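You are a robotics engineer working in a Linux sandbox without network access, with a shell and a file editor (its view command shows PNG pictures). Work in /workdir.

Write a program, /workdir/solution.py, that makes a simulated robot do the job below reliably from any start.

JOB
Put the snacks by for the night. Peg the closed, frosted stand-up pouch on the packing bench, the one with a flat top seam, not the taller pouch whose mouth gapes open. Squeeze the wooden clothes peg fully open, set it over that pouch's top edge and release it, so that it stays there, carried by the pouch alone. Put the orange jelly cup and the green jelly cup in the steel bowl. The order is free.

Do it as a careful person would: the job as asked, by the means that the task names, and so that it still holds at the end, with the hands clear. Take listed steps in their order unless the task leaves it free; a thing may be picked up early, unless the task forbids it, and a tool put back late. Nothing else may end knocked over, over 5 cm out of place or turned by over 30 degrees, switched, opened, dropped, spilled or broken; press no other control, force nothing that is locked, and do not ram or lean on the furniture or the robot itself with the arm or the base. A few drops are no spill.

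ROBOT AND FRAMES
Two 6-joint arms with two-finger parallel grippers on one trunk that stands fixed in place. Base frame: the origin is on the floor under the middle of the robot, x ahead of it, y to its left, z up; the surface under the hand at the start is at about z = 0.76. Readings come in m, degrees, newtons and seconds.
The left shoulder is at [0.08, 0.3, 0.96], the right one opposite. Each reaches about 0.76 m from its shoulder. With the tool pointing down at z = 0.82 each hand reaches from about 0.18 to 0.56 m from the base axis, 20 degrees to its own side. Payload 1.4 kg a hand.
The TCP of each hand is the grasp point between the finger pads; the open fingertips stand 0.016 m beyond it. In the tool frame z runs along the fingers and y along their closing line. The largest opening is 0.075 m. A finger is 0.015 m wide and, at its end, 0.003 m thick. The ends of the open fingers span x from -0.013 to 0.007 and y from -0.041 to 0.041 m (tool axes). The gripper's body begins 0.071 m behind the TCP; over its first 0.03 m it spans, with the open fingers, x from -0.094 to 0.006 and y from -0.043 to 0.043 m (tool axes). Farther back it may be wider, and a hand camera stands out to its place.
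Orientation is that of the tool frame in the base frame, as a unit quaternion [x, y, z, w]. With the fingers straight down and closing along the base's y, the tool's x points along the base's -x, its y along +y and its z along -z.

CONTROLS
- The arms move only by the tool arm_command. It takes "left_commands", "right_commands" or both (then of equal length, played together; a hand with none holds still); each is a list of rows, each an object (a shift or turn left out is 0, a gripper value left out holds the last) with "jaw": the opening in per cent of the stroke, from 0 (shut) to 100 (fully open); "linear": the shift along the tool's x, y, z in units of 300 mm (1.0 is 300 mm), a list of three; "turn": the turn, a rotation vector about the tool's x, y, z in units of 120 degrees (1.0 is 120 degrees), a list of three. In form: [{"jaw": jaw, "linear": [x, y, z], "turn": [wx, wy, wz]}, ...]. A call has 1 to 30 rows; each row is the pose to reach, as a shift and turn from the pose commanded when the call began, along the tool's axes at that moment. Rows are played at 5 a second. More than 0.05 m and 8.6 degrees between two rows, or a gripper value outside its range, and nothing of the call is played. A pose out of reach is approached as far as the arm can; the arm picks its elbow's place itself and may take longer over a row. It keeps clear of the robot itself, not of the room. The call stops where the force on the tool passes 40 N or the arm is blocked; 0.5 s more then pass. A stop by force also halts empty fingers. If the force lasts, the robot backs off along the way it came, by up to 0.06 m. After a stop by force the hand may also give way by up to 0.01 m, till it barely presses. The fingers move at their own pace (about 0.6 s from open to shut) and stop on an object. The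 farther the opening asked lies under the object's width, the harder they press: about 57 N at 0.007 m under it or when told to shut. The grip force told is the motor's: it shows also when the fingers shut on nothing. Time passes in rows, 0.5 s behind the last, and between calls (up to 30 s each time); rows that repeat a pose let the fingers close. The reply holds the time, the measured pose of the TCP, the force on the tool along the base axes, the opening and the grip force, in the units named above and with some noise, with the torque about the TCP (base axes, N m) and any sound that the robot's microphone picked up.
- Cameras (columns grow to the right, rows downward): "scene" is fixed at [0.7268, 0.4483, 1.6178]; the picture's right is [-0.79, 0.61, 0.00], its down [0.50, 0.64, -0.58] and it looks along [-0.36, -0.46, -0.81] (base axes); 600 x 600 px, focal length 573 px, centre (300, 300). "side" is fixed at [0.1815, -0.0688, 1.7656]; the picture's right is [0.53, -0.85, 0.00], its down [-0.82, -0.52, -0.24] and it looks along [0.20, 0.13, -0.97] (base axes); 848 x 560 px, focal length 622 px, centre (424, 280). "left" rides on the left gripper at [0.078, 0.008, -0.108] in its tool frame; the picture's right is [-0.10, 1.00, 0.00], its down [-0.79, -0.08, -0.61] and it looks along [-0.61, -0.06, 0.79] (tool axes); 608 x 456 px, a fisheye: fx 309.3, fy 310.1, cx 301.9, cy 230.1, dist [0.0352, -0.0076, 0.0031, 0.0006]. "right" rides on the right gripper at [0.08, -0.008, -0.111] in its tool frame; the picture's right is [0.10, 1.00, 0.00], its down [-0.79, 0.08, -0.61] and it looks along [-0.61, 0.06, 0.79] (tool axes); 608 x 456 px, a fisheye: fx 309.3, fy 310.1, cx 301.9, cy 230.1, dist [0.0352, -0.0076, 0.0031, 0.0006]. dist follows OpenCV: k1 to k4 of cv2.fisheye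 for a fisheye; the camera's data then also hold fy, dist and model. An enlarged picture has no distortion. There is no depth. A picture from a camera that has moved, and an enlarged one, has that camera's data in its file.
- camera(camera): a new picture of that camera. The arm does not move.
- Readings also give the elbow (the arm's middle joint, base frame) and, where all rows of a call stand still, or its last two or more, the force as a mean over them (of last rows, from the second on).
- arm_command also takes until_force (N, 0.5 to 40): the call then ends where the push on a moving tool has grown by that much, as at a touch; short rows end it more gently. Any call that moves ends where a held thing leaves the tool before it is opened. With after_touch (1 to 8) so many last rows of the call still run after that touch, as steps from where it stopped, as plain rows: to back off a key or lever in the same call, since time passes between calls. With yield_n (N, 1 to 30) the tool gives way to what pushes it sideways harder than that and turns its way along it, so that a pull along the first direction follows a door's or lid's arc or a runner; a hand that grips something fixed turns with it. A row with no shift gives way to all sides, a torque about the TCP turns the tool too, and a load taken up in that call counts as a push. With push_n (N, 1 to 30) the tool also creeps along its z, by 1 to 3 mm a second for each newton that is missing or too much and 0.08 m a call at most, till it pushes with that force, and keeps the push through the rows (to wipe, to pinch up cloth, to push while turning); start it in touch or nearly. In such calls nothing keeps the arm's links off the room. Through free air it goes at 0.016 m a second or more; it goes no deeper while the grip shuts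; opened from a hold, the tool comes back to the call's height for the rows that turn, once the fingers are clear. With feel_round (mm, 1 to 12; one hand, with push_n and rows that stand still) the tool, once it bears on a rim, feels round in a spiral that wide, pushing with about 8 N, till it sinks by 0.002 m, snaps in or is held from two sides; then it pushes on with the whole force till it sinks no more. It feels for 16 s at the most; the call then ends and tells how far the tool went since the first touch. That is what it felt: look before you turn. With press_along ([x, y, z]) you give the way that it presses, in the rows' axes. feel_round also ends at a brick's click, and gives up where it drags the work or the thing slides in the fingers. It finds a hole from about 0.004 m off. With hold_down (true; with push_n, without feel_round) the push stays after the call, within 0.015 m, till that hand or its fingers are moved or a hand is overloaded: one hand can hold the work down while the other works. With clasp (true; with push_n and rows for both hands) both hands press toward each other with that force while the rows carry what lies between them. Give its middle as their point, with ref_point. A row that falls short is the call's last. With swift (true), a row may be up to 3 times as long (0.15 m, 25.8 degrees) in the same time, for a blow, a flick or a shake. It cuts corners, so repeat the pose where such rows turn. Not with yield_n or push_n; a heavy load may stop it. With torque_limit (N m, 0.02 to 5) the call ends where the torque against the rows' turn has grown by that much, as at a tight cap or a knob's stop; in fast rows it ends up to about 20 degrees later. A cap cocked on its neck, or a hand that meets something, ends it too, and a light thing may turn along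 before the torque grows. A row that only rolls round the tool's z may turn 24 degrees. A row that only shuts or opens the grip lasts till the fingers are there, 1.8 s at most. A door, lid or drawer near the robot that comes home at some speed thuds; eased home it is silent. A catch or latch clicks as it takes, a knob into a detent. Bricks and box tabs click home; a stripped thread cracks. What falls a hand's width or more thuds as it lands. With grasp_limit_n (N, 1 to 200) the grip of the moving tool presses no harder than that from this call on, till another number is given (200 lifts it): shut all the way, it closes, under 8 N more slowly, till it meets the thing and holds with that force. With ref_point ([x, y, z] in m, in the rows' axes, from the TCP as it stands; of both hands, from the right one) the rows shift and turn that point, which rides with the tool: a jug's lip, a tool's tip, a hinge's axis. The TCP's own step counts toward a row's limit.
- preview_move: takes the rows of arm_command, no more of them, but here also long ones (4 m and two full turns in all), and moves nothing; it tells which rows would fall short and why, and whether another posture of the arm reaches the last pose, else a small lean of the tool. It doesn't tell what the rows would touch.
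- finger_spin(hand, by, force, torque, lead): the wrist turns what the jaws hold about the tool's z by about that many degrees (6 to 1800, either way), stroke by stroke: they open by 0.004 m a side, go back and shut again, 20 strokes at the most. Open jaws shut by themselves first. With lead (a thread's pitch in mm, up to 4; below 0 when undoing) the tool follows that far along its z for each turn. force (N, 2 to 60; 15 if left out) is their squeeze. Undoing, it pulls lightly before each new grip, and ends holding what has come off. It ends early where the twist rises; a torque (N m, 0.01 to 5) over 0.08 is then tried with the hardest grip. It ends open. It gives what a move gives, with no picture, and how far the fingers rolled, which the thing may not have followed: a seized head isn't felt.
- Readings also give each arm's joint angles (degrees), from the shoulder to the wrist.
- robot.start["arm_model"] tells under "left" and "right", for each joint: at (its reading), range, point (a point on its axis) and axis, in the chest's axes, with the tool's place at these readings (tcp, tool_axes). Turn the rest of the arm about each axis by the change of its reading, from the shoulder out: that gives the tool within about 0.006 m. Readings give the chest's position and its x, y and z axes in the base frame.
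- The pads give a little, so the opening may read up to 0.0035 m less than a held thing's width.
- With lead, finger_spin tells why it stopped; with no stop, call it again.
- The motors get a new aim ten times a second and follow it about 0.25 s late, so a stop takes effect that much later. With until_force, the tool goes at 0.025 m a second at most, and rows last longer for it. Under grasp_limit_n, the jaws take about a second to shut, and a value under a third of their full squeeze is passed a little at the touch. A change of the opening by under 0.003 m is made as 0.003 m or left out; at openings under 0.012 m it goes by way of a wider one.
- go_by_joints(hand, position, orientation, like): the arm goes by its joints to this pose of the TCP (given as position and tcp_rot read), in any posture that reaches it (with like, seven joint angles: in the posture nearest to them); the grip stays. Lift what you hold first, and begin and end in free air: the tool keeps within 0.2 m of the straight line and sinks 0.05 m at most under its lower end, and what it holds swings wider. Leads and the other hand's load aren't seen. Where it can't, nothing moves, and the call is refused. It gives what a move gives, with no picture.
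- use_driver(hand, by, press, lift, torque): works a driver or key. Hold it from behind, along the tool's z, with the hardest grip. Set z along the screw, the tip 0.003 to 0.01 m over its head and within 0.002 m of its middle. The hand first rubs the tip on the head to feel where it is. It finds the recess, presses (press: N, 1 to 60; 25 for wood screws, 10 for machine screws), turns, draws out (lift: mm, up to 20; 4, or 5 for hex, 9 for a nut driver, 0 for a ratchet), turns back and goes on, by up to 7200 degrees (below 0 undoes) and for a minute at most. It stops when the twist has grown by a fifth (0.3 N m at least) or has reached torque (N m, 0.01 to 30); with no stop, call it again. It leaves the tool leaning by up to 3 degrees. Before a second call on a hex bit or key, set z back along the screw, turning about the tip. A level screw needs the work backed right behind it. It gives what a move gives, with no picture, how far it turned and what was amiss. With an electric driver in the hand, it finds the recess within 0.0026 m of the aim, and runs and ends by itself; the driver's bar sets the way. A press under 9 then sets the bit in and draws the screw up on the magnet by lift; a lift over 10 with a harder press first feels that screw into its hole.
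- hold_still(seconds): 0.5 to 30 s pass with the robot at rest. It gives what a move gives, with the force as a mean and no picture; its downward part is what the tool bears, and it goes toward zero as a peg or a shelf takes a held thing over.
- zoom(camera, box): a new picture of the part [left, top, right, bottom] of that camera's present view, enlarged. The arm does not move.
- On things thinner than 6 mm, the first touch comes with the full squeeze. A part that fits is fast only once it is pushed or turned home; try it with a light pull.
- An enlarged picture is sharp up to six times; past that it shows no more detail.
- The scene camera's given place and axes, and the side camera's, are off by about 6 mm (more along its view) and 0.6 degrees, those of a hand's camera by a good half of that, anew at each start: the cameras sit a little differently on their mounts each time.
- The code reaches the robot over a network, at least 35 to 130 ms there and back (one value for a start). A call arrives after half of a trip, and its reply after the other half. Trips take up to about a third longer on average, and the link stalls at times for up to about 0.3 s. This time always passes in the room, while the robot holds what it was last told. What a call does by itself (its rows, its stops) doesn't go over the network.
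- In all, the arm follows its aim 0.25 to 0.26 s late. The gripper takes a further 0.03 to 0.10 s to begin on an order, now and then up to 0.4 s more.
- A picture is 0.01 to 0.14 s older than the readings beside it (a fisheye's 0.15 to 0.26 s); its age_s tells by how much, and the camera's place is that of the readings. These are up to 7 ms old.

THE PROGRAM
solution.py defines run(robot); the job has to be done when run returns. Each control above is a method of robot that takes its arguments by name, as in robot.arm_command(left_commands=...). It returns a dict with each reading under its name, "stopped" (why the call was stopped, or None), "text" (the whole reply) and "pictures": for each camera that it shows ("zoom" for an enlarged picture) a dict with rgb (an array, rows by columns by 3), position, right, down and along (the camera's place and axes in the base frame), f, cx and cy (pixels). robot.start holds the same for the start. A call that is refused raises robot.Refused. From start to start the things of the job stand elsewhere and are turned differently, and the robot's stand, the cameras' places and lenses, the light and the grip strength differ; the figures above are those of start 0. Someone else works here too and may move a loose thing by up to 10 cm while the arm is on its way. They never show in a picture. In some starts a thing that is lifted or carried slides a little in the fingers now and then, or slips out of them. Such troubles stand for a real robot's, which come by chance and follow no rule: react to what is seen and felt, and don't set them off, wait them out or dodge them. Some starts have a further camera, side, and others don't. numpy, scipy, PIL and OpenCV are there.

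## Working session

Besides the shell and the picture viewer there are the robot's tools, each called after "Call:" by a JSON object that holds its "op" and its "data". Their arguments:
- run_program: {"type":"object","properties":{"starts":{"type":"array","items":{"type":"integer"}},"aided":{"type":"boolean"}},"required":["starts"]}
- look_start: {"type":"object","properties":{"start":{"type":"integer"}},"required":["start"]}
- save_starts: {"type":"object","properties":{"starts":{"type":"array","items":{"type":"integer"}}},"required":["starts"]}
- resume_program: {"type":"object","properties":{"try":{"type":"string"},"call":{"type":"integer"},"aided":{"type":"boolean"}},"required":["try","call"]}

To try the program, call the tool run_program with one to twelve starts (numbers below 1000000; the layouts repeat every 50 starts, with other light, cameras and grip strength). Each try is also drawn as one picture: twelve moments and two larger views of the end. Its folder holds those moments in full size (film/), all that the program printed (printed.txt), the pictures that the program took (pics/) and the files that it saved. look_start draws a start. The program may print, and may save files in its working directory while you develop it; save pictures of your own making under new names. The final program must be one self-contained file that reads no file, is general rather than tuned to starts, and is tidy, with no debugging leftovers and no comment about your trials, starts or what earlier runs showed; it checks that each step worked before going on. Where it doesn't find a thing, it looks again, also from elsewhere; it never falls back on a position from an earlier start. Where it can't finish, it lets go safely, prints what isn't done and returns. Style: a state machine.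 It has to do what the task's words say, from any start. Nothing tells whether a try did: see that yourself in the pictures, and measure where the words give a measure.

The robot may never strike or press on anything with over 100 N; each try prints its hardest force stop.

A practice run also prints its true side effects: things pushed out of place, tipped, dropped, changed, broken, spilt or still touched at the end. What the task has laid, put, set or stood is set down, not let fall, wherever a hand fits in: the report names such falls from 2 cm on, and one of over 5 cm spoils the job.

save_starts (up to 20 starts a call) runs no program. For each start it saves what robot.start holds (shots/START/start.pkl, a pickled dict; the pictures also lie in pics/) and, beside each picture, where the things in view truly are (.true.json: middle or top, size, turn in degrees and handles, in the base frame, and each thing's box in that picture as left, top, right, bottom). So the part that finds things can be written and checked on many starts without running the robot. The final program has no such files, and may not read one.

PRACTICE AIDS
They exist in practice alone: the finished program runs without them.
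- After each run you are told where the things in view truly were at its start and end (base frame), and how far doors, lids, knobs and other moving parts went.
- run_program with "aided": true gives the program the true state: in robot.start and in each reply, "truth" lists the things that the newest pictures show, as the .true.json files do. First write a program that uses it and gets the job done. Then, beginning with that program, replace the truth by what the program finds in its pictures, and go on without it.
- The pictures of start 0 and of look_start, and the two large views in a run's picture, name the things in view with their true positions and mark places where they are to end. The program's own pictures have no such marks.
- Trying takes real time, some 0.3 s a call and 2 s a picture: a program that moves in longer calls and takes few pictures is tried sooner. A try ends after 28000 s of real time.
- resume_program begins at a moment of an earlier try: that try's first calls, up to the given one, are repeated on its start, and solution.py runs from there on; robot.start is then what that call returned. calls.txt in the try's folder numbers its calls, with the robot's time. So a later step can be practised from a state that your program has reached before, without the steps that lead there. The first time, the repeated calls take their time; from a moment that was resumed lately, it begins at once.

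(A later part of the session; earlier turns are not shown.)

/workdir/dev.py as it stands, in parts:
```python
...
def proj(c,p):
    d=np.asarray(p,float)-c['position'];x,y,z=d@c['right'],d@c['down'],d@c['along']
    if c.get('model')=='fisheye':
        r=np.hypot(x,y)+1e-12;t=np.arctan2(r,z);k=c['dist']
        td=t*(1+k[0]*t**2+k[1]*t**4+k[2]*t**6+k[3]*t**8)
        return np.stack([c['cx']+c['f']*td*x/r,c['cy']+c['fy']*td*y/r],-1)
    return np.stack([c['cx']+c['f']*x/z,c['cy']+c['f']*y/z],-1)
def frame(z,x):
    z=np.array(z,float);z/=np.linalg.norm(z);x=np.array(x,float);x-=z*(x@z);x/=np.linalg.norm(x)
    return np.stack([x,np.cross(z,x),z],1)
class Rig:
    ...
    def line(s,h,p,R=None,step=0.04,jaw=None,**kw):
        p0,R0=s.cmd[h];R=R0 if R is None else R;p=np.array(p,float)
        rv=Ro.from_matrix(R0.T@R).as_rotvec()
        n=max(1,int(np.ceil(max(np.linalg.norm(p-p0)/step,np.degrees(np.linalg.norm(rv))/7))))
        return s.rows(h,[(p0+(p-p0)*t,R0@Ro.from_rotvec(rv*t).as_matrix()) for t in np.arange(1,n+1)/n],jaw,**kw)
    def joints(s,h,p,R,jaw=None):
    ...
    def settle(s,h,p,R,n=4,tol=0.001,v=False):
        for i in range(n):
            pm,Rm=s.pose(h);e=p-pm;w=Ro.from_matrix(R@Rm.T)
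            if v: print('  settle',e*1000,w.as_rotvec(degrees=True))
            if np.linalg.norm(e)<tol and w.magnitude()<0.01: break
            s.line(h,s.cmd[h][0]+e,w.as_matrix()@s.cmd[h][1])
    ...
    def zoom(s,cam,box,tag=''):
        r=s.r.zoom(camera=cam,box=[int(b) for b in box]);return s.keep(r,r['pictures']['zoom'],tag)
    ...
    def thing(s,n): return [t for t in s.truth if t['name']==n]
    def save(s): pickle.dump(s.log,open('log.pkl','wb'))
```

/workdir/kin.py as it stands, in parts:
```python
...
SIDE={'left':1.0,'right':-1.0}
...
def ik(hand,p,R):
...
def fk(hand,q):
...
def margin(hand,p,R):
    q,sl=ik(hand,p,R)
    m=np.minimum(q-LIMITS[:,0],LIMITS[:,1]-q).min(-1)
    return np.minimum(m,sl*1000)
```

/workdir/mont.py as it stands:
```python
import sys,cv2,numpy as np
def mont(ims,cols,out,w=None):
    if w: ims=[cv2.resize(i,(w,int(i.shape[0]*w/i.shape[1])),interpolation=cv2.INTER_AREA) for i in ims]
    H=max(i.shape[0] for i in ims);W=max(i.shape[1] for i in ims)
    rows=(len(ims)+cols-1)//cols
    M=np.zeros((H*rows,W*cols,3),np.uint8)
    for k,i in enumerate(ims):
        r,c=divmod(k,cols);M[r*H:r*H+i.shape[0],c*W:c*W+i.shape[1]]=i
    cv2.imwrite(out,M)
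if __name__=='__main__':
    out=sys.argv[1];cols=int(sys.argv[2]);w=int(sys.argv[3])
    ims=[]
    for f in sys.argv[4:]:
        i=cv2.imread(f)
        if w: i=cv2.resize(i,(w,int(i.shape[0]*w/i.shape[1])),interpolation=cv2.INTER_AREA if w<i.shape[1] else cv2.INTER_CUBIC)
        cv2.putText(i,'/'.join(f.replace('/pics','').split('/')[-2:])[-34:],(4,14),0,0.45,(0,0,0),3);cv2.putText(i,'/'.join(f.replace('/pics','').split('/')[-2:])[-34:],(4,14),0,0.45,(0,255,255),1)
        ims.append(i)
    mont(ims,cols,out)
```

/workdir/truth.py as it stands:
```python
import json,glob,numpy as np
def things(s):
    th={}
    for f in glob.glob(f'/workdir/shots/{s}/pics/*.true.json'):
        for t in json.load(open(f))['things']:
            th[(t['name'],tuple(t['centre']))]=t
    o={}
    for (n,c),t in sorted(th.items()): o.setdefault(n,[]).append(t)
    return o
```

Call:
{"op": "run_program", "data": {"starts": [0], "aided": true}}

```text
start 0: the program ran to its end; ended at 31 s after 32 calls; force stops 0; side effects: peg is still touched; peg jaw is still touched; picture: runs/005_start0/film.png
truly, at the start (base frame, m): clothes peg jaw middle [0.34, 0.041, 0.769], turned to -0.0 degrees (shut 0.0, open 12.0); clothes peg middle [0.34, 0.036, 0.763], turned 86.0 degrees; green wafer roll pouch middle [0.479, 0.111, 0.84], turned -2.0 degrees; jelly cup middle [0.464, 0.33, 0.771], turned -63.0 degrees; steel mixing bowl middle [0.628, -0.046, 0.805], turned 6.0 degrees; jelly cup middle [0.389, -0.115, 0.771], turned -42.0 degrees; sealer timer dial middle [0.561, -0.365, 0.791], turned to 0.0 degrees (shut 0.0, open 240.0); memo pad middle [0.579, 0.33, 0.764], turned -110.0 degrees; clear wrapper middle [0.621, 0.361, 0.76], its own corners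 [[0.588, 0.399, 0.76], [0.58, 0.33, 0.76], [0.655, 0.322, 0.76], [0.662, 0.391, 0.76]], 100% lying open; sealer arm middle [0.713, -0.37, 0.902], turned to -0.0 degrees (shut 0.0, open 20.0); heat sealer middle [0.73, -0.37, 0.809], turned -90.0 degrees; tea carton flap middle [0.727, 0.212, 0.768], turned to 52.0 degrees (shut 0.0, open 88.0); foil tea packet middle [0.795, 0.217, 0.77], turned 94.0 degrees; tea carton middle [0.793, 0.217, 0.772], turned 94.0 degrees
truly, at the end (base frame, m): clothes peg jaw middle [0.303, 0.01, 0.989], turned to -0.0 degrees (shut 0.0, open 12.0); clothes peg middle [0.298, 0.014, 0.984], turned -1.0 degrees; green wafer roll pouch middle [0.479, 0.111, 0.84], turned -2.0 degrees; jelly cup middle [0.464, 0.33, 0.771], turned -63.0 degrees; steel mixing bowl middle [0.628, -0.046, 0.805], turned 6.0 degrees; jelly cup middle [0.389, -0.115, 0.771], turned -42.0 degrees
truly, parts that move: clothes peg jaw turns from 0 (shut) to 12 (open) degrees: -0 at the start, -0 to -0 on the way, -0 at the end; sealer timer dial turns from 0 (shut) to 240 (open) degrees: 0 at the start, 0 to 0 on the way, 0 at the end; sealer arm turns from 0 (shut) to 20 (open) degrees: -0 at the start, -0 to -0 on the way, -0 at the end; tea carton flap turns from 0 (shut) to 88 (open) degrees: 52 at the start, 52 to 52 on the way, 52 at the end
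  89.9 -31.6] [-4.3, -4.8, -1.8] 0.038 0.0 12.7
STOP stopped in row 9 (right hand): the force on the tool changed by as much as was asked; the commanded pose now lies on the row's line, as far along as the tool got
touch pos [0.3421 0.0561 0.7808] cmd-meas mm [0. 0. 0.] q [ 54.5  58.8  62.2  57.9  89.9 -31.6] [-1.7, -1.3, 0.2] 0.038 0.1 15.3
up pos [0.3421 0.056  0.781 ] cmd-meas mm [0.  0.1 2.8] q [ 54.5  58.9  62.   58.1  89.8 -31.6] [-1.5, -0.7, 0.4] 0.038 0.1 16.3
grip pos [0.3425 0.0564 0.7824] cmd-meas mm [-0.4 -0.3  1.4] q [ 54.4  58.9  61.6  58.5  89.8 -31.6] [0.8, 1.5, 0.2] 0.0095 19.7 19.3
    {'name': 'clothes peg jaw', 'centre': [0.336, 0.041, 0.769], 'moves': 'turns', 'axis': [1.0, -0.08, 0.01], 'pivot': [0.335, 0.036, 0.766], 'now': -0.0, 'shut_open': [0.0, 12.0]}
    {'name': 'clothes peg', 'centre': [0.335, 0.036, 0.763], 'size': [0.072, 0.01, 0.006], 'yaw': 85.0, 'tilt': 1, 'foot_top_z': [0.76, 0.766]}
 pos [0.3414 0.0537 0.8271] cmd-meas mm [0.7 2.4 6.7] q [ 54.4  55.8  57.3  66.6  89.8 -31.7] [0.8, 0.0, -2.3] 0.0095 20.0 20.7
    {'name': 'clothes peg jaw', 'centre': [0.327, -0.112, 0.935], 'moves': 'turns', 'axis': [0.99, -0.09, 0.05], 'pivot': [0.327, -0.116, 0.931], 'now': -0.0, 'shut_open': [0.0, 12.0]}
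    {'name': 'clothes peg', 'centre': [0.327, -0.116, 0.928], 'size': [0.072, 0.01, 0.006], 'yaw': 85.0, 'tilt': 4, 'foot_top_z': [0.923, 0.933]}
(array([30.1531, 13.1147, 98.2543, 41.9601, 52.3073, 39.4045]), np.float64(0.13400829304889356))
 pos [ 0.33   -0.0005  0.9944] cmd-meas mm [-0.   0.5  5.6] q [30.3 13.7 98.3 42.1 53.  39.2] [0.5, 1.3, -1.0] 0.0095 20.4 27.0
    {'name': 'clothes peg jaw', 'centre': [0.302, 0.012, 0.99], 'moves': 'turns', 'axis': [0.02, -0.7, -0.71], 'pivot': [0.297, 0.014, 0.987], 'now': -0.0, 'shut_open': [0.0, 12.0]}
    {'name': 'clothes peg', 'centre': [0.297, 0.016, 0.985], 'size': [0.072, 0.01, 0.006], 'yaw': -1.0, 'tilt': 46, 'foot_top_z': [0.978, 0.992]}
(array([25.1073, 17.3666, 87.5389, 52.1023, 50.1861, 33.5319]), np.float64(0.1032911516414638))
 pos [0.3618 0.0241 1.0303] cmd-meas mm [-1.8    -2.8868 -9.0868] q [24.5 16.6 86.7 52.8 49.8 33.1] [1.2, 1.0, 3.6] 0.075 0.1 30.3
    {'name': 'clothes peg jaw', 'centre': [0.303, 0.01, 0.989], 'moves': 'turns', 'axis': [0.01, -0.7, -0.71], 'pivot': [0.298, 0.012, 0.986], 'now': -0.0, 'shut_open': [0.0, 12.0]}
    {'name': 'clothes peg', 'centre': [0.298, 0.014, 0.984], 'size': [0.072, 0.01, 0.006], 'yaw': -1.0, 'tilt': 45, 'foot_top_z': [0.978, 0.991]}
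```

```bash
cd /workdir; head -5 runs/005_start0/printed.txt; python3 mont.py v/a.png 3 608 $(ls runs/005_start0/pics/*zoom*.png | head -6) $(ls runs/005_start0/pics/*left.png | tail -1)
```

```text
(array([ 54.4483,  55.2695,  50.7872,  73.9432,  90.    , -31.5517]), np.float64(0.02670099616601146))
 pos [0.3408 0.0537 0.8607] cmd-meas mm [ 1.1781  0.4808 -3.7   ] q [ 54.5  55.7  50.   74.7  90.2 -31.6] [-4.6, -5.3, -0.4] 0.038 0.1 8.5
 pos [0.3402 0.0519 0.7993] cmd-meas mm [3.8781 1.9808 7.4   ] q [ 54.4  58.   59.7  62.8  89.9 -31.6] [-4.3, -4.8, -1.8] 0.038 0.0 12.7
STOP stopped in row 9 (right hand): the force on the tool changed by as much as was asked; the commanded pose now lies on the row's line, as far along as the tool got
touch pos [0.3421 0.0561 0.7808] cmd-meas mm [0. 0. 0.] q [ 54.5  58.8  62.2  57.9  89.9 -31.6] [-1.7, -1.3, 0.2] 0.038 0.1 15.3
```

View /workdir/v/a.png

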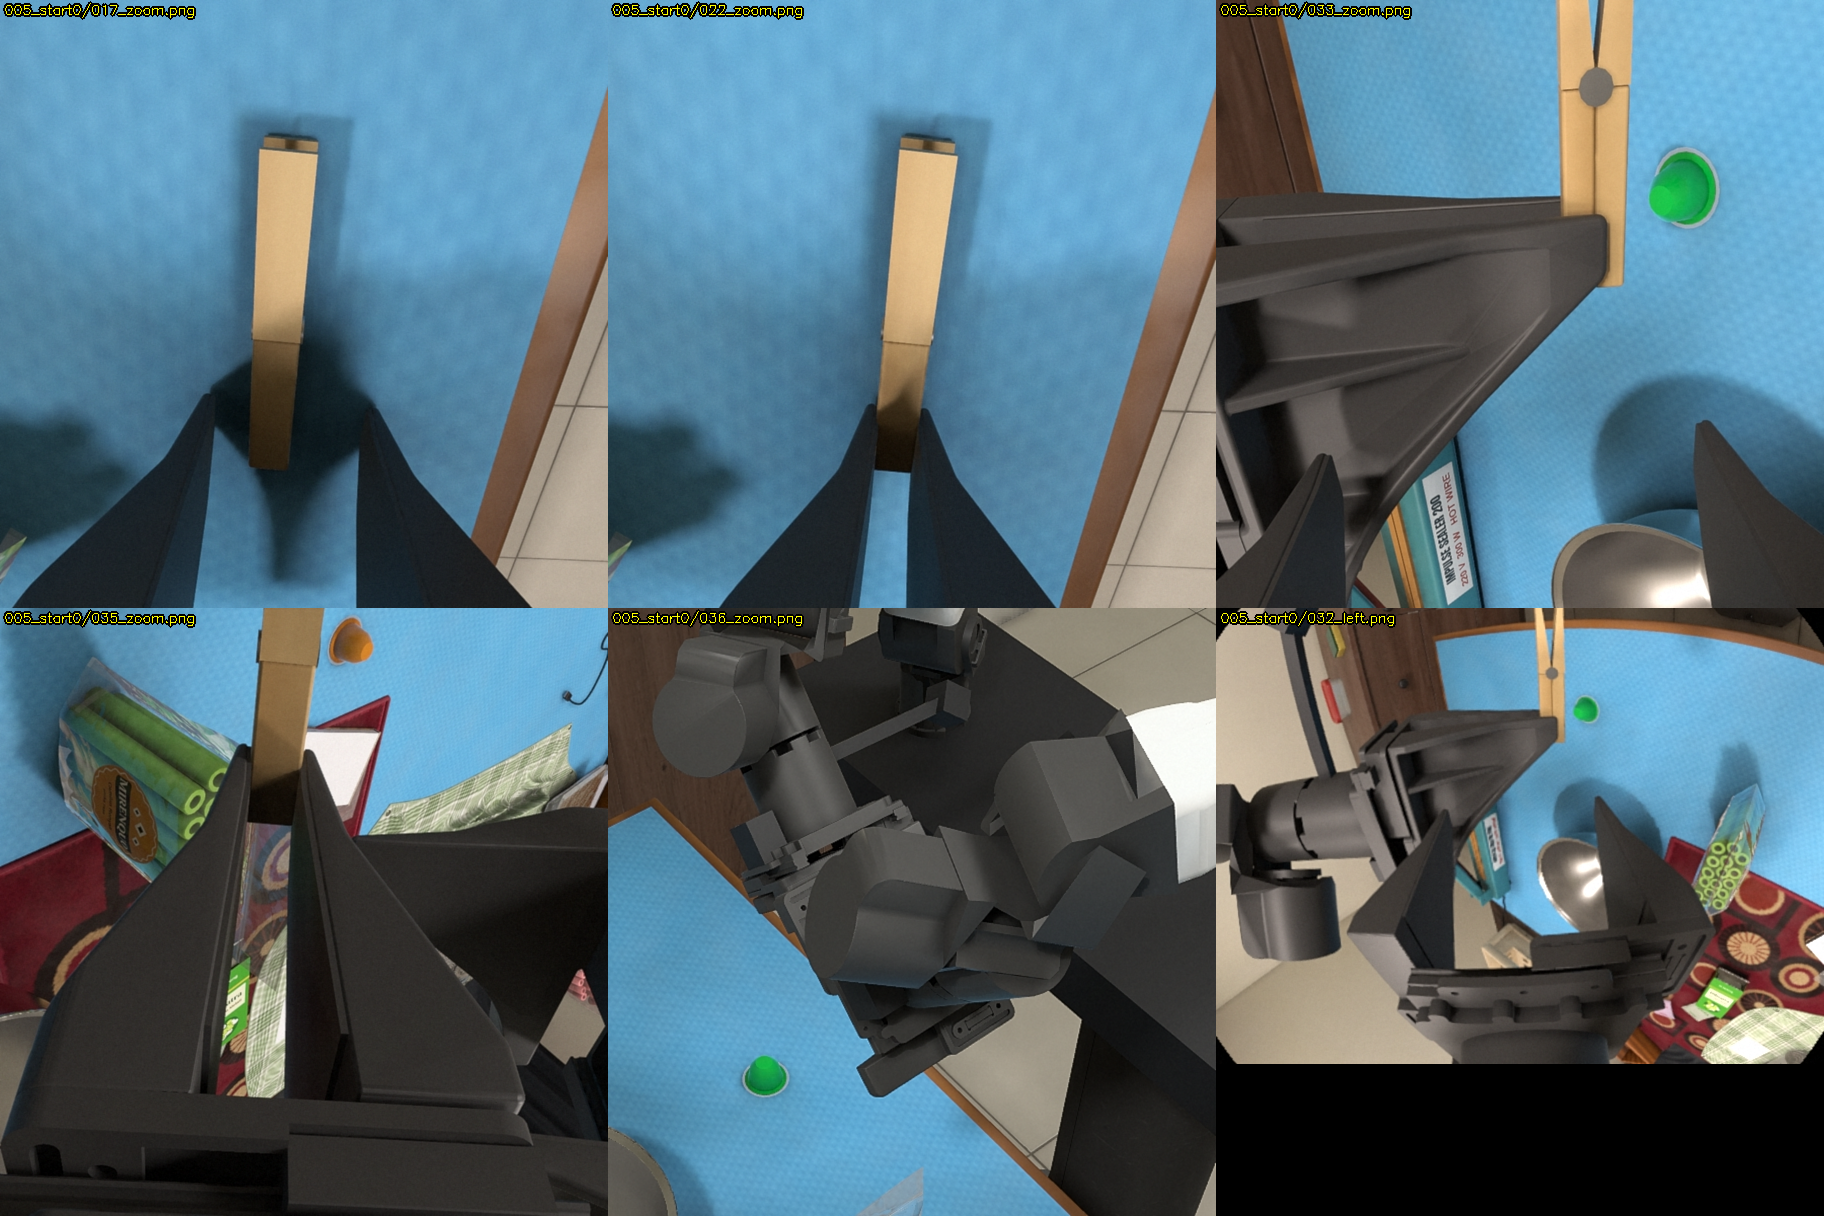

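```bash
cd /workdir; cat > solution.py <<'E'
import sys;sys.path.insert(0,'/workdir')
from dev import *
def run(robot):
    g=Rig(robot)
    t=g.thing('green wafer roll pouch')[0];c=np.array(t['centre']);c[2]=0.92;y=np.radians(t['yaw']);e=np.array([np.cos(y),np.sin(y),0])
    h='left'
    if e@(c-[0.06,0.3,0])<0:e=-e
    g.line(h,[0.36,0.3,0.98],jaw=10)
    for beta in(45,60,75,90):
        b=np.radians(beta);dn=np.array([0,0,-1.]);R=frame(dn*np.cos(b)+e*np.sin(b),dn*np.sin(b)-e*np.cos(b))
        p=c+[0,0,0.07]
        if margin(h,p+[0,0,0.02],R)<0: continue
        g.joints(h,p+[0,0,0.03],R);g.line(h,p);g.settle(h,p,R,n=1)
        cam=g.cam(h,f'b{beta}');u,v=proj(cam,c)
        g.zoom(h,[u-80,max(0,v-80),u+80,max(0,v-80)+160],f'z{beta}')
    q=ik(h,*g.cmd[h])[0]
    g.line(h,g.cmd[h][0]+[0,0,0.04])
    p=np.array([0.42,0.2,1.05]);R=frame([1,0,-1],[0,0,-1]);g.joints(h,p,R,jaw=100)
    q=ik(h,p,R)[0]
    for j in(0,4,5,3):
      for d in(2,1,0,-2,-1,0):
        dq=np.zeros(6);dq[j]=d
        g.joints(h,*fk(h,q+dq)[:2]);robot.hold_still(seconds=0.5);g.cam(h,f'j{j} {d}')
    g.save()
E
cat > show.py <<'E'
import sys,pickle,cv2
from mont import mont
def load(run):
    import glob
    return pickle.load(open(glob.glob(f'/workdir/runs/{int(run):03d}_*')[0]+'/log.pkl','rb'))
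if __name__=='__main__':
    import re
    ims=[]
    for run in sys.argv[1].split(','):
      for k,e in enumerate(load(run)):
        if re.fullmatch(sys.argv[2],e['tag']):
            i=e['pic']['rgb'][...,::-1].copy();w=int(sys.argv[4]);i=cv2.resize(i,(w,w*i.shape[0]//i.shape[1]),interpolation=cv2.INTER_AREA)
            for col,th in(((0,0,0),3),((0,255,255),1)):cv2.putText(i,f'{run}:{k} {e["tag"]}',(4,14),0,0.45,col,th)
            ims.append(i)
    mont(ims,int(sys.argv[3]),'/workdir/v/a.png')
E
```

```text
(no output)
```

Call:
{"op": "run_program", "data": {"starts": [0,6], "aided": true}}

```text
start 0: the program ran to its end; ended at 65 s after 95 calls; force stops 0; side effects: none; picture: runs/006_start0/film.png
truly, at the start (base frame, m): clothes peg jaw middle [0.34, 0.041, 0.769], turned to -0.0 degrees (shut 0.0, open 12.0); clothes peg middle [0.34, 0.036, 0.763], turned 86.0 degrees; green wafer roll pouch middle [0.479, 0.111, 0.84], turned -2.0 degrees; jelly cup middle [0.464, 0.33, 0.771], turned -63.0 degrees; steel mixing bowl middle [0.628, -0.046, 0.805], turned 6.0 degrees; jelly cup middle [0.389, -0.115, 0.771], turned -42.0 degrees; sealer timer dial middle [0.561, -0.365, 0.791], turned to 0.0 degrees (shut 0.0, open 240.0); memo pad middle [0.579, 0.33, 0.764], turned -110.0 degrees; clear wrapper middle [0.621, 0.361, 0.76], its own corners [[0.588, 0.399, 0.76], [0.58, 0.33, 0.76], [0.655, 0.322, 0.76], [0.662, 0.391, 0.76]], 100% lying open; sealer arm middle [0.713, -0.37, 0.902], turned to -0.0 degrees (shut 0.0, open 20.0); heat sealer middle [0.73, -0.37, 0.809], turned -90.0 degrees; tea carton flap middle [0.727, 0.212, 0.768], turned to 52.0 degrees (shut 0.0, open 88.0); foil tea packet middle [0.795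, 0.217, 0.77], turned 94.0 degrees; tea carton middle [0.793, 0.217, 0.772], turned 94.0 degrees
truly, at the end (base frame, m): clothes peg jaw middle [0.34, 0.041, 0.769], turned to -0.0 degrees (shut 0.0, open 12.0); clothes peg middle [0.34, 0.036, 0.763], turned 86.0 degrees; green wafer roll pouch middle [0.479, 0.111, 0.84], turned -2.0 degrees; jelly cup middle [0.464, 0.33, 0.771], turned -63.0 degrees; steel mixing bowl middle [0.628, -0.046, 0.805], turned 6.0 degrees; jelly cup middle [0.389, -0.115, 0.771], turned -42.0 degrees; sealer timer dial middle [0.561, -0.365, 0.791], turned to 0.0 degrees (shut 0.0, open 240.0); sealer arm middle [0.713, -0.37, 0.902], turned to -0.0 degrees (shut 0.0, open 20.0); memo pad middle [0.579, 0.33, 0.764], turned -110.0 degrees; heat sealer middle [0.73, -0.37, 0.809], turned -90.0 degrees; clear wrapper middle [0.621, 0.361, 0.76], its own corners [[0.588, 0.399, 0.76], [0.58, 0.33, 0.76], [0.655, 0.322, 0.76], [0.662, 0.391, 0.76]], 100% lying open; tea carton flap middle [0.727, 0.212, 0.768], turned to 52.0 degrees (shut 0.0, open 88.0)
truly, parts that move: clothes peg jaw turns from 0 (shut) to 12 (open) degrees: -0 at the start, -0 to -0 on the way, -0 at the end; sealer timer dial turns from 0 (shut) to 240 (open) degrees: 0 at the start, 0 to 0 on the way, 0 at the end; sealer arm turns from 0 (shut) to 20 (open) degrees: -0 at the start, -0 to -0 on the way, -0 at the end; tea carton flap turns from 0 (shut) to 88 (open) degrees: 52 at the start, 52 to 52 on the way, 52 at the end

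start 6: the program ran to its end; ended at 64 s after 95 calls; force stops 0; side effects: none; picture: runs/006_start6/film.png
truly, at the start (base frame, m): clothes peg jaw middle [0.423, 0.02, 0.769], turned to -0.0 degrees (shut 0.0, open 12.0); clothes peg middle [0.419, 0.018, 0.763], turned 23.0 degrees; green wafer roll pouch middle [0.594, 0.042, 0.84], turned -50.0 degrees; jelly cup middle [0.307, 0.014, 0.771], turned 18.0 degrees; steel mixing bowl middle [0.618, -0.262, 0.805], turned 39.0 degrees; jelly cup middle [0.374, -0.091, 0.771], turned -13.0 degrees; memo pad middle [0.579, 0.23, 0.764], turned -110.0 degrees; sealer timer dial middle [0.561, -0.465, 0.791], turned to 0.0 degrees (shut 0.0, open 240.0); clear wrapper middle [0.621, 0.261, 0.76], its own corners [[0.588, 0.299, 0.76], [0.58, 0.23, 0.76], [0.655, 0.222, 0.76], [0.662, 0.291, 0.76]], 100% lying open; sealer arm middle [0.713, -0.47, 0.902], turned to -0.0 degrees (shut 0.0, open 20.0); heat sealer middle [0.73, -0.47, 0.809], turned -90.0 degrees; tea carton flap middle [0.727, 0.112, 0.768], turned to 52.0 degrees (shut 0.0, open 88.0)
truly, at the end (base frame, m): clothes peg jaw middle [0.423, 0.02, 0.769], turned to -0.0 degrees (shut 0.0, open 12.0); clothes peg middle [0.419, 0.018, 0.763], turned 23.0 degrees; green wafer roll pouch middle [0.594, 0.042, 0.84], turned -50.0 degrees; jelly cup middle [0.307, 0.014, 0.771], turned 18.0 degrees; steel mixing bowl middle [0.618, -0.262, 0.805], turned 39.0 degrees; jelly cup middle [0.374, -0.091, 0.771], turned -13.0 degrees; sealer timer dial middle [0.561, -0.465, 0.791], turned to 0.0 degrees (shut 0.0, open 240.0); memo pad middle [0.579, 0.23, 0.764], turned -110.0 degrees; sealer arm middle [0.713, -0.47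, 0.902], turned to -0.0 degrees (shut 0.0, open 20.0); clear wrapper middle [0.621, 0.261, 0.76], its own corners [[0.588, 0.299, 0.76], [0.58, 0.23, 0.76], [0.655, 0.222, 0.76], [0.662, 0.291, 0.76]], 100% lying open; heat sealer middle [0.73, -0.47, 0.809], turned -90.0 degrees; tea carton flap middle [0.727, 0.112, 0.768], turned to 52.0 degrees (shut 0.0, open 88.0)
truly, parts that move: clothes peg jaw turns from 0 (shut) to 12 (open) degrees: -0 at the start, -0 to -0 on the way, -0 at the end; sealer timer dial turns from 0 (shut) to 240 (open) degrees: 0 at the start, 0 to 0 on the way, 0 at the end; sealer arm turns from 0 (shut) to 20 (open) degrees: -0 at the start, -0 to -0 on the way, -0 at the end; tea carton flap turns from 0 (shut) to 88 (open) degrees: 52 at the start, 52 to 52 on the way, 52 at the end
UNREACH [ 21.8415  59.3839  13.7608  65.4544  70.5069 -20.7311] -0.002552289683154574
```

```bash
cd /workdir; sed -i "s|glob.glob(f'/workdir/runs/{int(run):03d}_\*')\[0\]|'/workdir/runs/%03d_start%s'%(int(run.split('s')[0]),run.split('s')[1])|" show.py; python3 show.py 6s0,6s6 '[bz]\d+' 4 450
python3 - <<'E'
from show import load
from dev import *
def ray(c,uv):
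    uv=np.asarray(uv,float);x=(uv[...,0]-c['cx'])/c['f'];y=(uv[...,1]-c['cy'])/c['fy'];td=np.hypot(x,y);t=td.copy();k=c['dist']
    for _ in range(6): t=td/(1+k[0]*t**2+k[1]*t**4+k[2]*t**6+k[3]*t**8)
    return np.stack([np.sin(t)*x/td,np.sin(t)*y/td,np.cos(t)],-1)
sift=cv2.SIFT_create()
for run in('6s0','6s6'):
    L=[e for e in load(run) if e['tag'].startswith('j')]
    F=[sift.detectAndCompute(cv2.cvtColor(e['pic']['rgb'],cv2.COLOR_RGB2GRAY),None) for e in L]
    for i in range(1,len(L)):
        m=[a for a,b in cv2.BFMatcher().knnMatch(F[i-1][1],F[i][1],k=2) if a.distance<0.6*b.distance]
        A=np.array([F[i-1][0][x.queryIdx].pt for x in m]);B=np.array([F[i][0][x.trainIdx].pt for x in m])
        c0,c1=L[i-1]['pic'],L[i]['pic'];M=lambda c:np.stack([c['right'],c['down'],c['along']],1)
        d=ray(c0,A)@M(c0).T;ok=d[:,2]<-0.2;X=c0['position']+d*((0.76-c0['position'][2])/d[:,2])[:,None]
        e=B-proj(c1,X);ok&=(np.linalg.norm(e,axis=1)<6)&(np.linalg.norm(A-B,axis=1)>0.7)
        q=lambda k:np.array(L[k]['read']['left_joint angles'])[[0,1,3,4,5,6]]
        print(run,L[i]['tag'],ok.sum(),'dq',q(i)-q(i-1),'resid deg',np.round(np.degrees(np.median(e[ok],0)/309),2))
E
```

```text
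6s0 j0 1 442 dq [-0.6  0.   0.   0.  -0.1  0. ] resid deg [ 0.4  -0.01]
6s0 j0 0 424 dq [-1.1  0.  -0.1  0.  -0.1  0.1] resid deg [-0.07 -0.02]
6s0 j0 -2 382 dq [-2.2  0.   0.   0.  -0.2  0. ] resid deg [ 0.06 -0.  ]
6s0 j0 -1 534 dq [ 0.5  0.   0.   0.  -0.1  0.1] resid deg [-0.36 -0.  ]
6s0 j0 0 407 dq [ 1.1  0.   0.   0.   0.1 -0.2] resid deg [0.   0.03]
6s0 j4 2 435 dq [0.1 0.  0.  0.  1.7 0. ] resid deg [ 0.05 -0.02]
6s0 j4 1 438 dq [-0.1  0.   0.   0.  -0.8  0. ] resid deg [ 0.08 -0.01]
6s0 j4 0 426 dq [ 0.1  0.   0.   0.  -0.5  0.1] resid deg [-0.18  0.01]
6s0 j4 -2 432 dq [ 0.  -0.1  0.   0.  -2.   0. ] resid deg [ 0.03 -0.01]
6s0 j4 -1 413 dq [0.1 0.1 0.  0.1 0.6 0. ] resid deg [0.09 0.02]
6s0 j4 0 421 dq [ 0.  -0.1  0.   0.   0.4  0. ] resid deg [-0.02  0.01]
6s0 j5 2 371 dq [0.  0.  0.  0.  0.6 1.5] resid deg [ 0.03 -0.04]
6s0 j5 1 314 dq [ 0.   0.   0.   0.  -0.1 -0.5] resid deg [0.04 0.02]
6s0 j5 0 360 dq [-0.1  0.  -0.1  0.   0.  -0.6] resid deg [-0.01 -0.01]
6s0 j5 -2 397 dq [ 0.1  0.   0.   0.   0.  -1.9] resid deg [-0.14  0.02]
6s0 j5 -1 338 dq [-0.1  0.   0.   0.   0.2  0.3] resid deg [0.05 0.02]
6s0 j5 0 388 dq [ 0.1  0.   0.  -0.1 -0.1  0.6] resid deg [ 0.05 -0.03]
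6s0 j3 2 393 dq [ 0.  -0.1  0.1  1.6  0.   0.4] resid deg [-0.02 -0.05]
6s0 j3 1 430 dq [ 0.1  0.   0.  -0.3 -0.1  0. ] resid deg [0.07 0.04]
6s0 j3 0 390 dq [ 0.   0.   0.  -0.8  0.   0. ] resid deg [0.02 0.03]
6s0 j3 -2 383 dq [-0.1  0.   0.  -2.  -0.1  0.1] resid deg [0.05 0.03]
6s0 j3 -1 137 dq [ 0.  -0.1  0.   0.1 -0.1 -0.1] resid deg [0.05 0.02]
6s0 j3 0 460 dq [0.1 0.  0.  0.9 0.2 0. ] resid deg [-0.14  0.01]
6s6 j0 1 348 dq [-0.3  0.   0.   0.   0.7  0.1] resid deg [ 0.34 -0.03]
6s6 j0 0 326 dq [-1.   0.   0.   0.  -0.1  0.1] resid deg [ 0.   -0.09]
6s6 j0 -2 303 dq [-2.  0.  0.  0.  0.  0.] resid deg [-0.06 -0.16]
6s6 j0 -1 362 dq [ 0.5  0.  -0.3  0.3 -0.1  0. ] resid deg [-0.36  0.05]
6s6 j0 0 366 dq [ 1.1  0.   0.1  0.  -0.2  0.1] resid deg [0.04 0.11]
6s6 j4 2 325 dq [ 0.   0.   0.   0.   1.8 -0.1] resid deg [ 0.1  -0.17]
6s6 j4 1 341 dq [ 0.   0.   0.  -0.1 -0.2  0.1] resid deg [-0.08  0.04]
6s6 j4 0 355 dq [ 0.2  0.   0.   0.1 -0.8  0. ] resid deg [-0.    0.05]
6s6 j4 -2 323 dq [ 0.   0.  -0.1 -0.1 -2.1  0. ] resid deg [-0.03  0.12]
6s6 j4 -1 315 dq [0.  0.  0.  0.1 0.6 0. ] resid deg [ 0.08 -0.01]
6s6 j4 0 335 dq [0.  0.  0.  0.  0.5 0. ] resid deg [ 0.15 -0.03]
6s6 j5 2 292 dq [0.  0.  0.  0.  0.1 1.5] resid deg [-0.05 -0.03]
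6s6 j5 1 244 dq [ 0.1  0.   0.   0.   0.1 -0.3] resid deg [-0.03  0.02]
6s6 j5 0 295 dq [-0.1  0.   0.  -0.1  0.3 -0.7] resid deg [-0.03 -0.04]
6s6 j5 -2 295 dq [ 0.   0.   0.   0.1 -0.2 -2.1] resid deg [ 0.1  -0.04]
6s6 j5 -1 245 dq [ 0.   0.   0.  -0.1  0.1  0.4] resid deg [-0.09  0.06]
6s6 j5 0 323 dq [0.1 0.  0.  0.1 0.1 1. ] resid deg [ 0.03 -0.03]
6s6 j3 2 320 dq [-0.2  0.   0.   1.6 -0.2 -0.1] resid deg [-0.   -0.05]
6s6 j3 1 309 dq [ 0.1 -0.1  0.1 -0.6  0.1  0. ] resid deg [-0.04  0.06]
6s6 j3 0 293 dq [-0.2  0.   0.  -0.7  0.1  0.1] resid deg [0.04 0.01]
6s6 j3 -2 301 dq [ 0.1  0.   0.  -1.8 -0.1  0.1] resid deg [0.13 0.05]
6s6 j3 -1 31 dq [0.1 0.  0.  0.  0.1 0. ] resid deg [0.05 0.02]
6s6 j3 0 314 dq [ 0.   0.   0.   1.  -0.1  0. ] resid deg [-0.06 -0.02]
```

View /workdir/v/a.png

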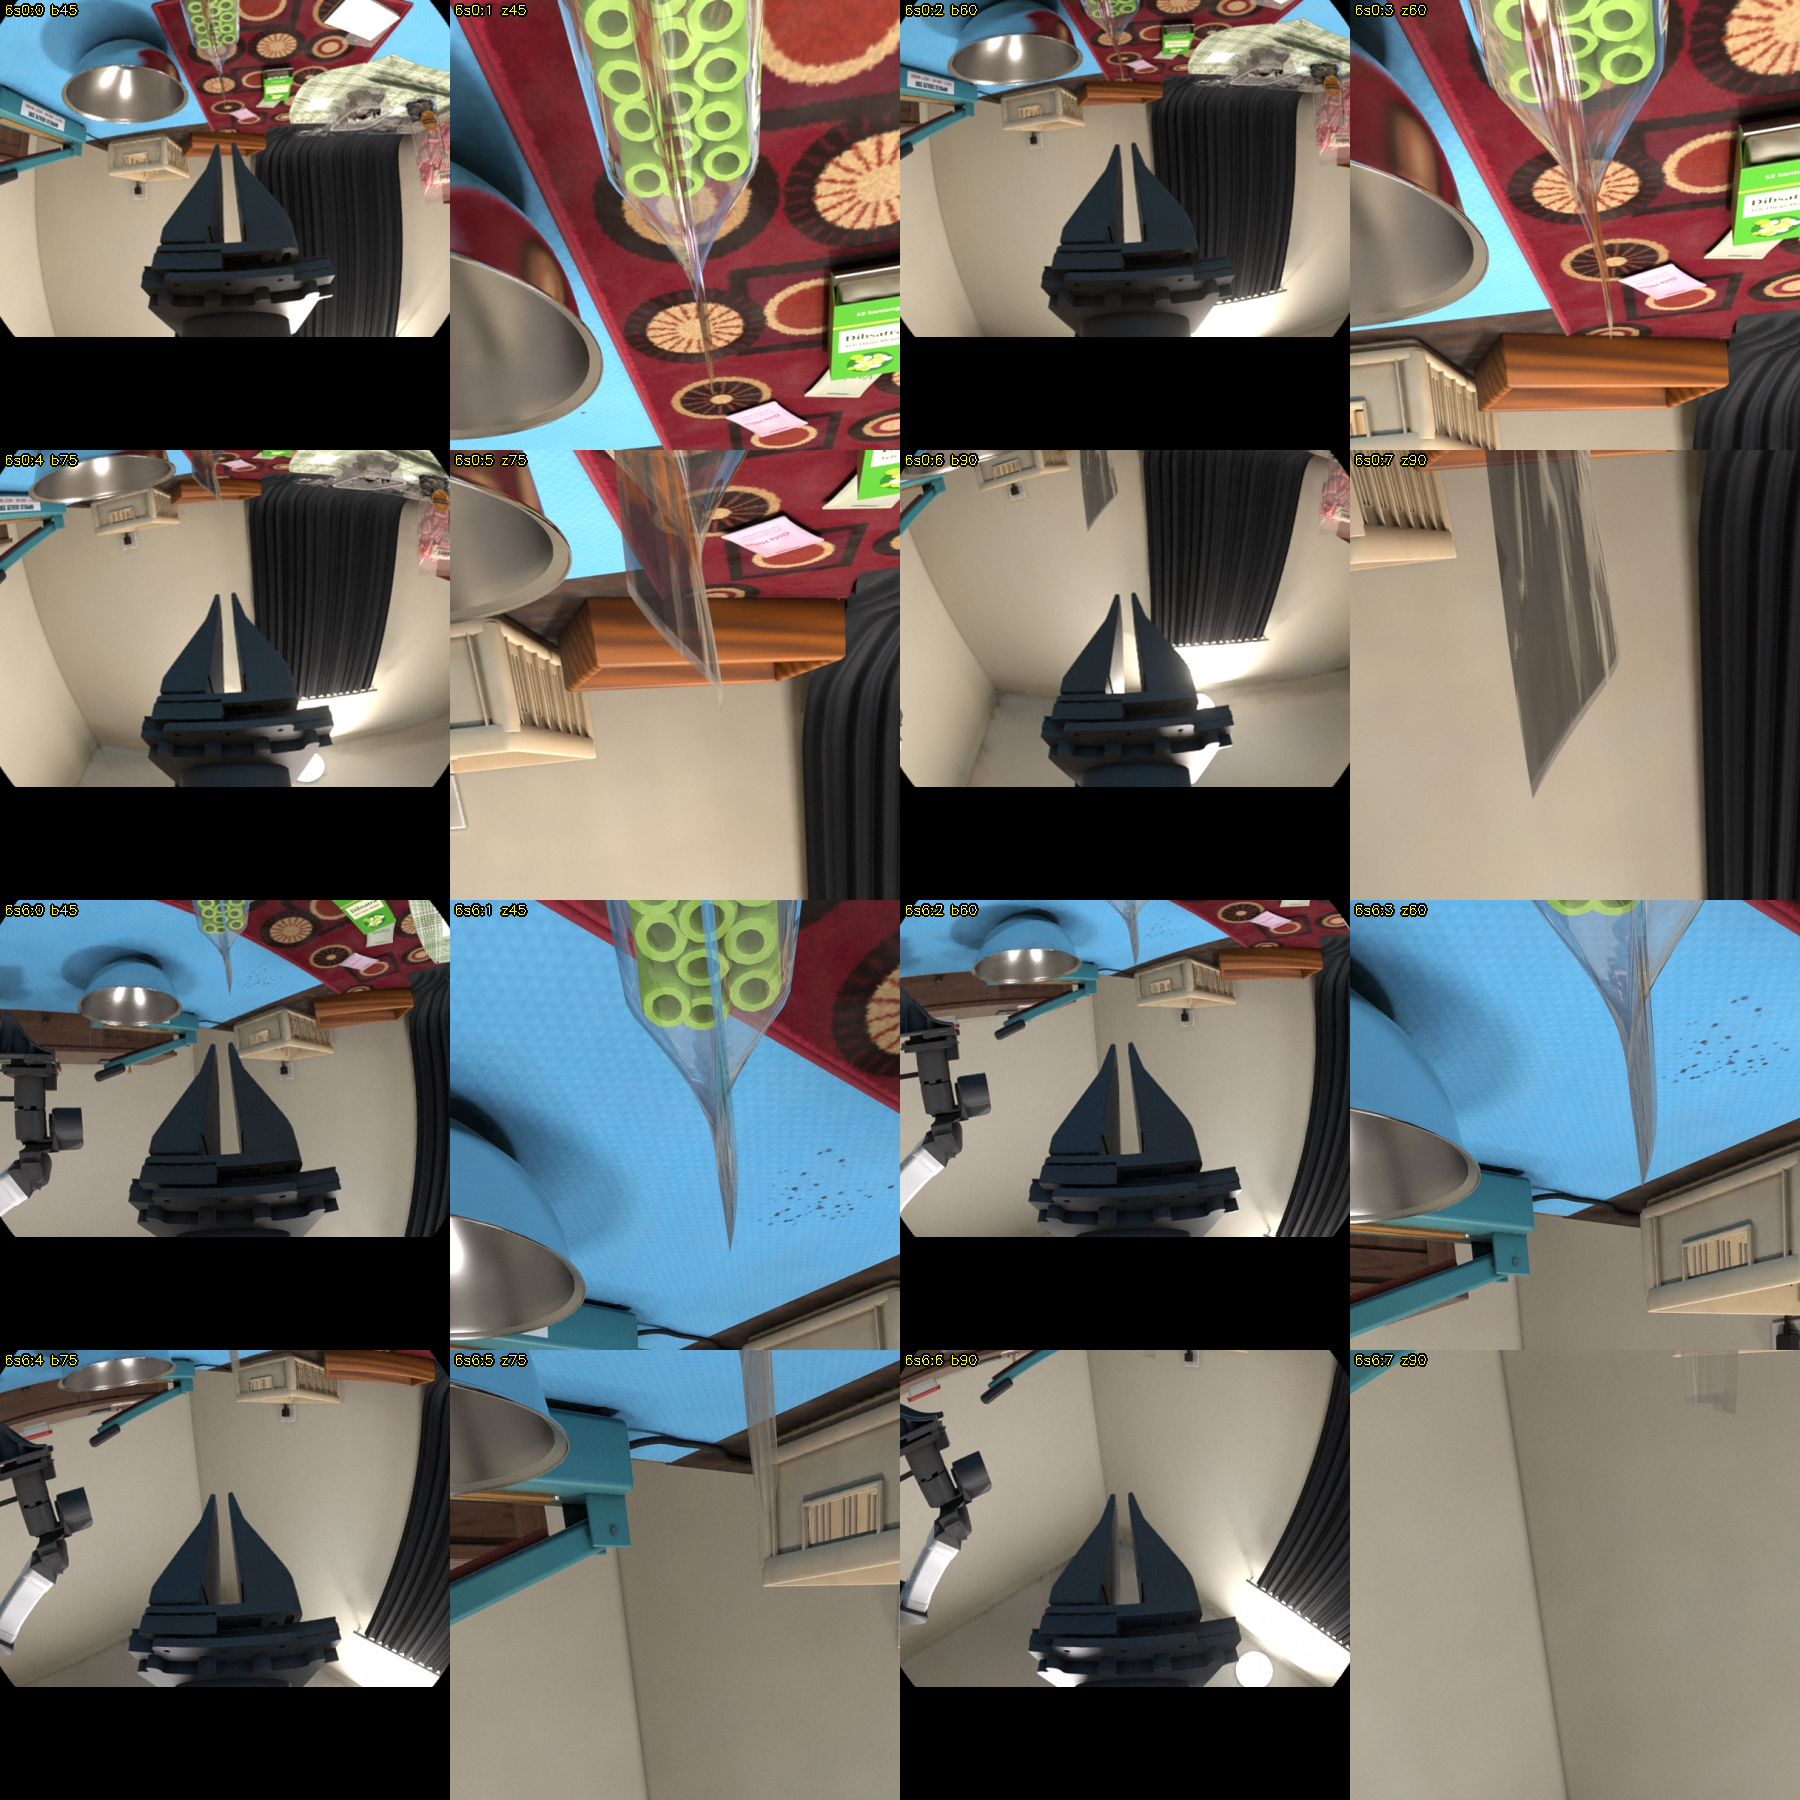

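```bash
cd /workdir; python3 - <<'E'
from kin import *;from truth import *;from dev import frame
np.set_printoptions(precision=3,suppress=True,linewidth=200)
for s in range(20):
    t=things(s)['green wafer roll pouch'][0];c=np.array(t['centre']);c[2]=0.92;yaw=np.radians(t['yaw'])
    line=f'{s:2d} {c[:2]} {t["yaw"]:5.0f} '
    for back in(0.0,0.03,0.045):
      line+=' ||'
      for h in SIDE:
        best=None
        for beta in range(30,100,3):
          for sg in(1,-1):
            e=sg*np.array([np.cos(yaw),np.sin(yaw),0]);dn=np.array([0,0,-1.])
            b=np.radians(beta)
            R=frame(dn*np.cos(b)+e*np.sin(b),dn*np.sin(b)-e*np.cos(b))
            m=min(margin(h,c-back*e+[0,0,dz],R) for dz in(0.04,0.075))
            if m>10 and best is None: best=beta
        line+=f' {h[0]} {best!s:4}'
    print(line)
E
```

```text
 0 [0.479 0.111]    -2  || l 30   r 54   || l 30   r 51   || l 30   r 48  
 1 [0.551 0.14 ]   -61  || l 33   r None || l 30   r None || l 30   r None
 2 [0.472 0.147]  -160  || l 30   r 51   || l 30   r 45   || l 30   r 42  
 3 [0.578 0.104]    11  || l 39   r 63   || l 33   r 57   || l 30   r 54  
 4 [0.537 0.041]  -139  || l 78   r 42   || l None r 36   || l None r 33  
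 5 [0.61  0.075]   132  || l 48   r None || l 42   r None || l 39   r None
 6 [0.594 0.042]   -50  || l 48   r None || l 42   r None || l 39   r None
 7 [0.485 0.106]    63  || l None r 45   || l None r 39   || l None r 36  
 8 [0.57  0.057]   125  || l 42   r None || l 36   r None || l 33   r None
 9 [0.454 0.091]   -46  || l 30   r None || l 30   r None || l 30   r None
10 [0.492 0.059]    11  || l 30   r 42   || l 30   r 36   || l 30   r 33  
11 [0.54  0.138]    -7  || l 30   r 75   || l 30   r 72   || l 30   r 72  
12 [0.493 0.103]    24  || l 30   r 45   || l 30   r 39   || l 30   r 36  
13 [0.541 0.08 ]   -28  || l 30   r None || l 30   r None || l 30   r None
14 [0.611 0.064]   107  || l 63   r None || l 57   r None || l 57   r None
15 [0.597 0.082]    99  || l 66   r None || l 66   r None || l 66   r None
16 [0.549 0.181]   -66  || l 33   r None || l 33   r None || l 30   r None
17 [0.571 0.064]    60  || l None r 54   || l None r 48   || l None r 45  
18 [0.536 0.065]    71  || l None r 51   || l None r 45   || l None r 42  
19 [0.554 0.132]    96  || l 54   r 84   || l 57   r 81   || l 60   r 81  
```

```bash
cd /workdir; cat > t1.py <<'E'
from show import load
from dev import *
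from mont import mont
L=load('3s0');ims=[]
def grid(im,c,p,R,plane,off,shift):
    for a in np.arange(-0.10,0.101,0.02):
        for b in np.arange(-0.26,0.021,0.02):
            pt=[a,off,b] if plane=='x' else [off,a,b]
            u=proj(c,p+R@pt)*1.5+shift;col=(0,0,255) if abs(a)<1e-6 or abs(b)<1e-6 else (0,255,0) if abs(b+0.1)<1e-6 or abs(b+0.2)<1e-6 else (0,255,255)
            cv2.circle(im,tuple(np.int32(u)),2,col,-1)
for k,plane,off in((4,'x',0.0),(5,'y',-0.044)):
    e=L[k];c=e['pic'];p=np.array(e['read']['right_position']);R=Ro.from_quat(e['read']['right_tcp_rot']).as_matrix()
    im=cv2.resize(c['rgb'][...,::-1],None,fx=1.5,fy=1.5);im=np.uint8(255*(im/255)**0.7);grid(im,c,p,R,plane,off,0);ims.append(im[:,200:1100])
E=load('6s6')[0];c=E['pic'];im=cv2.resize(c['rgb'][...,::-1],None,fx=5,fy=5,interpolation=cv2.INTER_CUBIC)[0:900,400:1400]
ims.append(im[:840,:900])
e=L[7];c=e['pic'];p=np.array(e['read']['right_position']);R=Ro.from_quat(e['read']['right_tcp_rot']).as_matrix()
im=cv2.resize(c['rgb'][...,::-1],None,fx=1.5,fy=1.5);im=np.uint8(255*(im/255)**0.7);grid(im,c,p,R,'x',0.004,0);ims.append(im[:840,:900])
mont(ims,2,'v/a.png')
E
python3 t1.py; python3 - <<'E'
from truth import *
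for s in range(20):
    t=things(s);print(s,t['heat sealer'][0]['centre'],t['heat sealer'][0]['yaw'],t['steel mixing bowl'][0]['centre'],end=' | ')
E
```

```text
0 [0.73, -0.37, 0.809] -90.0 [0.628, -0.046, 0.805] | 1 [0.78, -0.42, 0.809] -90.0 [0.634, -0.133, 0.805] | 2 [0.73, -0.42, 0.809] -90.0 [0.7, -0.151, 0.805] | 3 [0.73, -0.47, 0.809] -90.0 [0.692, -0.184, 0.805] | 4 [0.78, -0.47, 0.809] -90.0 [0.702, -0.278, 0.805] | 5 [0.73, -0.47, 0.809] -90.0 [0.714, -0.252, 0.805] | 6 [0.73, -0.47, 0.809] -90.0 [0.618, -0.262, 0.805] | 7 [0.73, -0.42, 0.809] -90.0 [0.578, -0.192, 0.805] | 8 [0.73, -0.47, 0.809] -90.0 [0.68, -0.196, 0.805] | 9 [0.73, -0.37, 0.809] -90.0 [0.602, -0.125, 0.805] | 10 [0.73, -0.42, 0.809] -90.0 [0.63, -0.125, 0.805] | 11 [0.78, -0.42, 0.809] -90.0 [0.705, -0.173, 0.805] | 12 [0.73, -0.42, 0.809] -90.0 [0.616, -0.201, 0.805] | 13 [0.78, -0.37, 0.809] -90.0 [0.761, -0.149, 0.805] | 14 [0.78, -0.42, 0.809] -90.0 [0.722, -0.194, 0.805] | 15 [0.68, -0.42, 0.809] -90.0 [0.67, -0.193, 0.805] | 16 [0.68, -0.37, 0.809] -90.0 [0.658, -0.167, 0.805] | 17 [0.73, -0.42, 0.809] -90.0 [0.648, -0.15, 0.805] | 18 [0.78, -0.47, 0.809] -90.0 [0.752, -0.238, 0.805] | 19 [0.73, -0.37, 0.809] -90.0 [0.704, -0.132, 0.805] | 
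```

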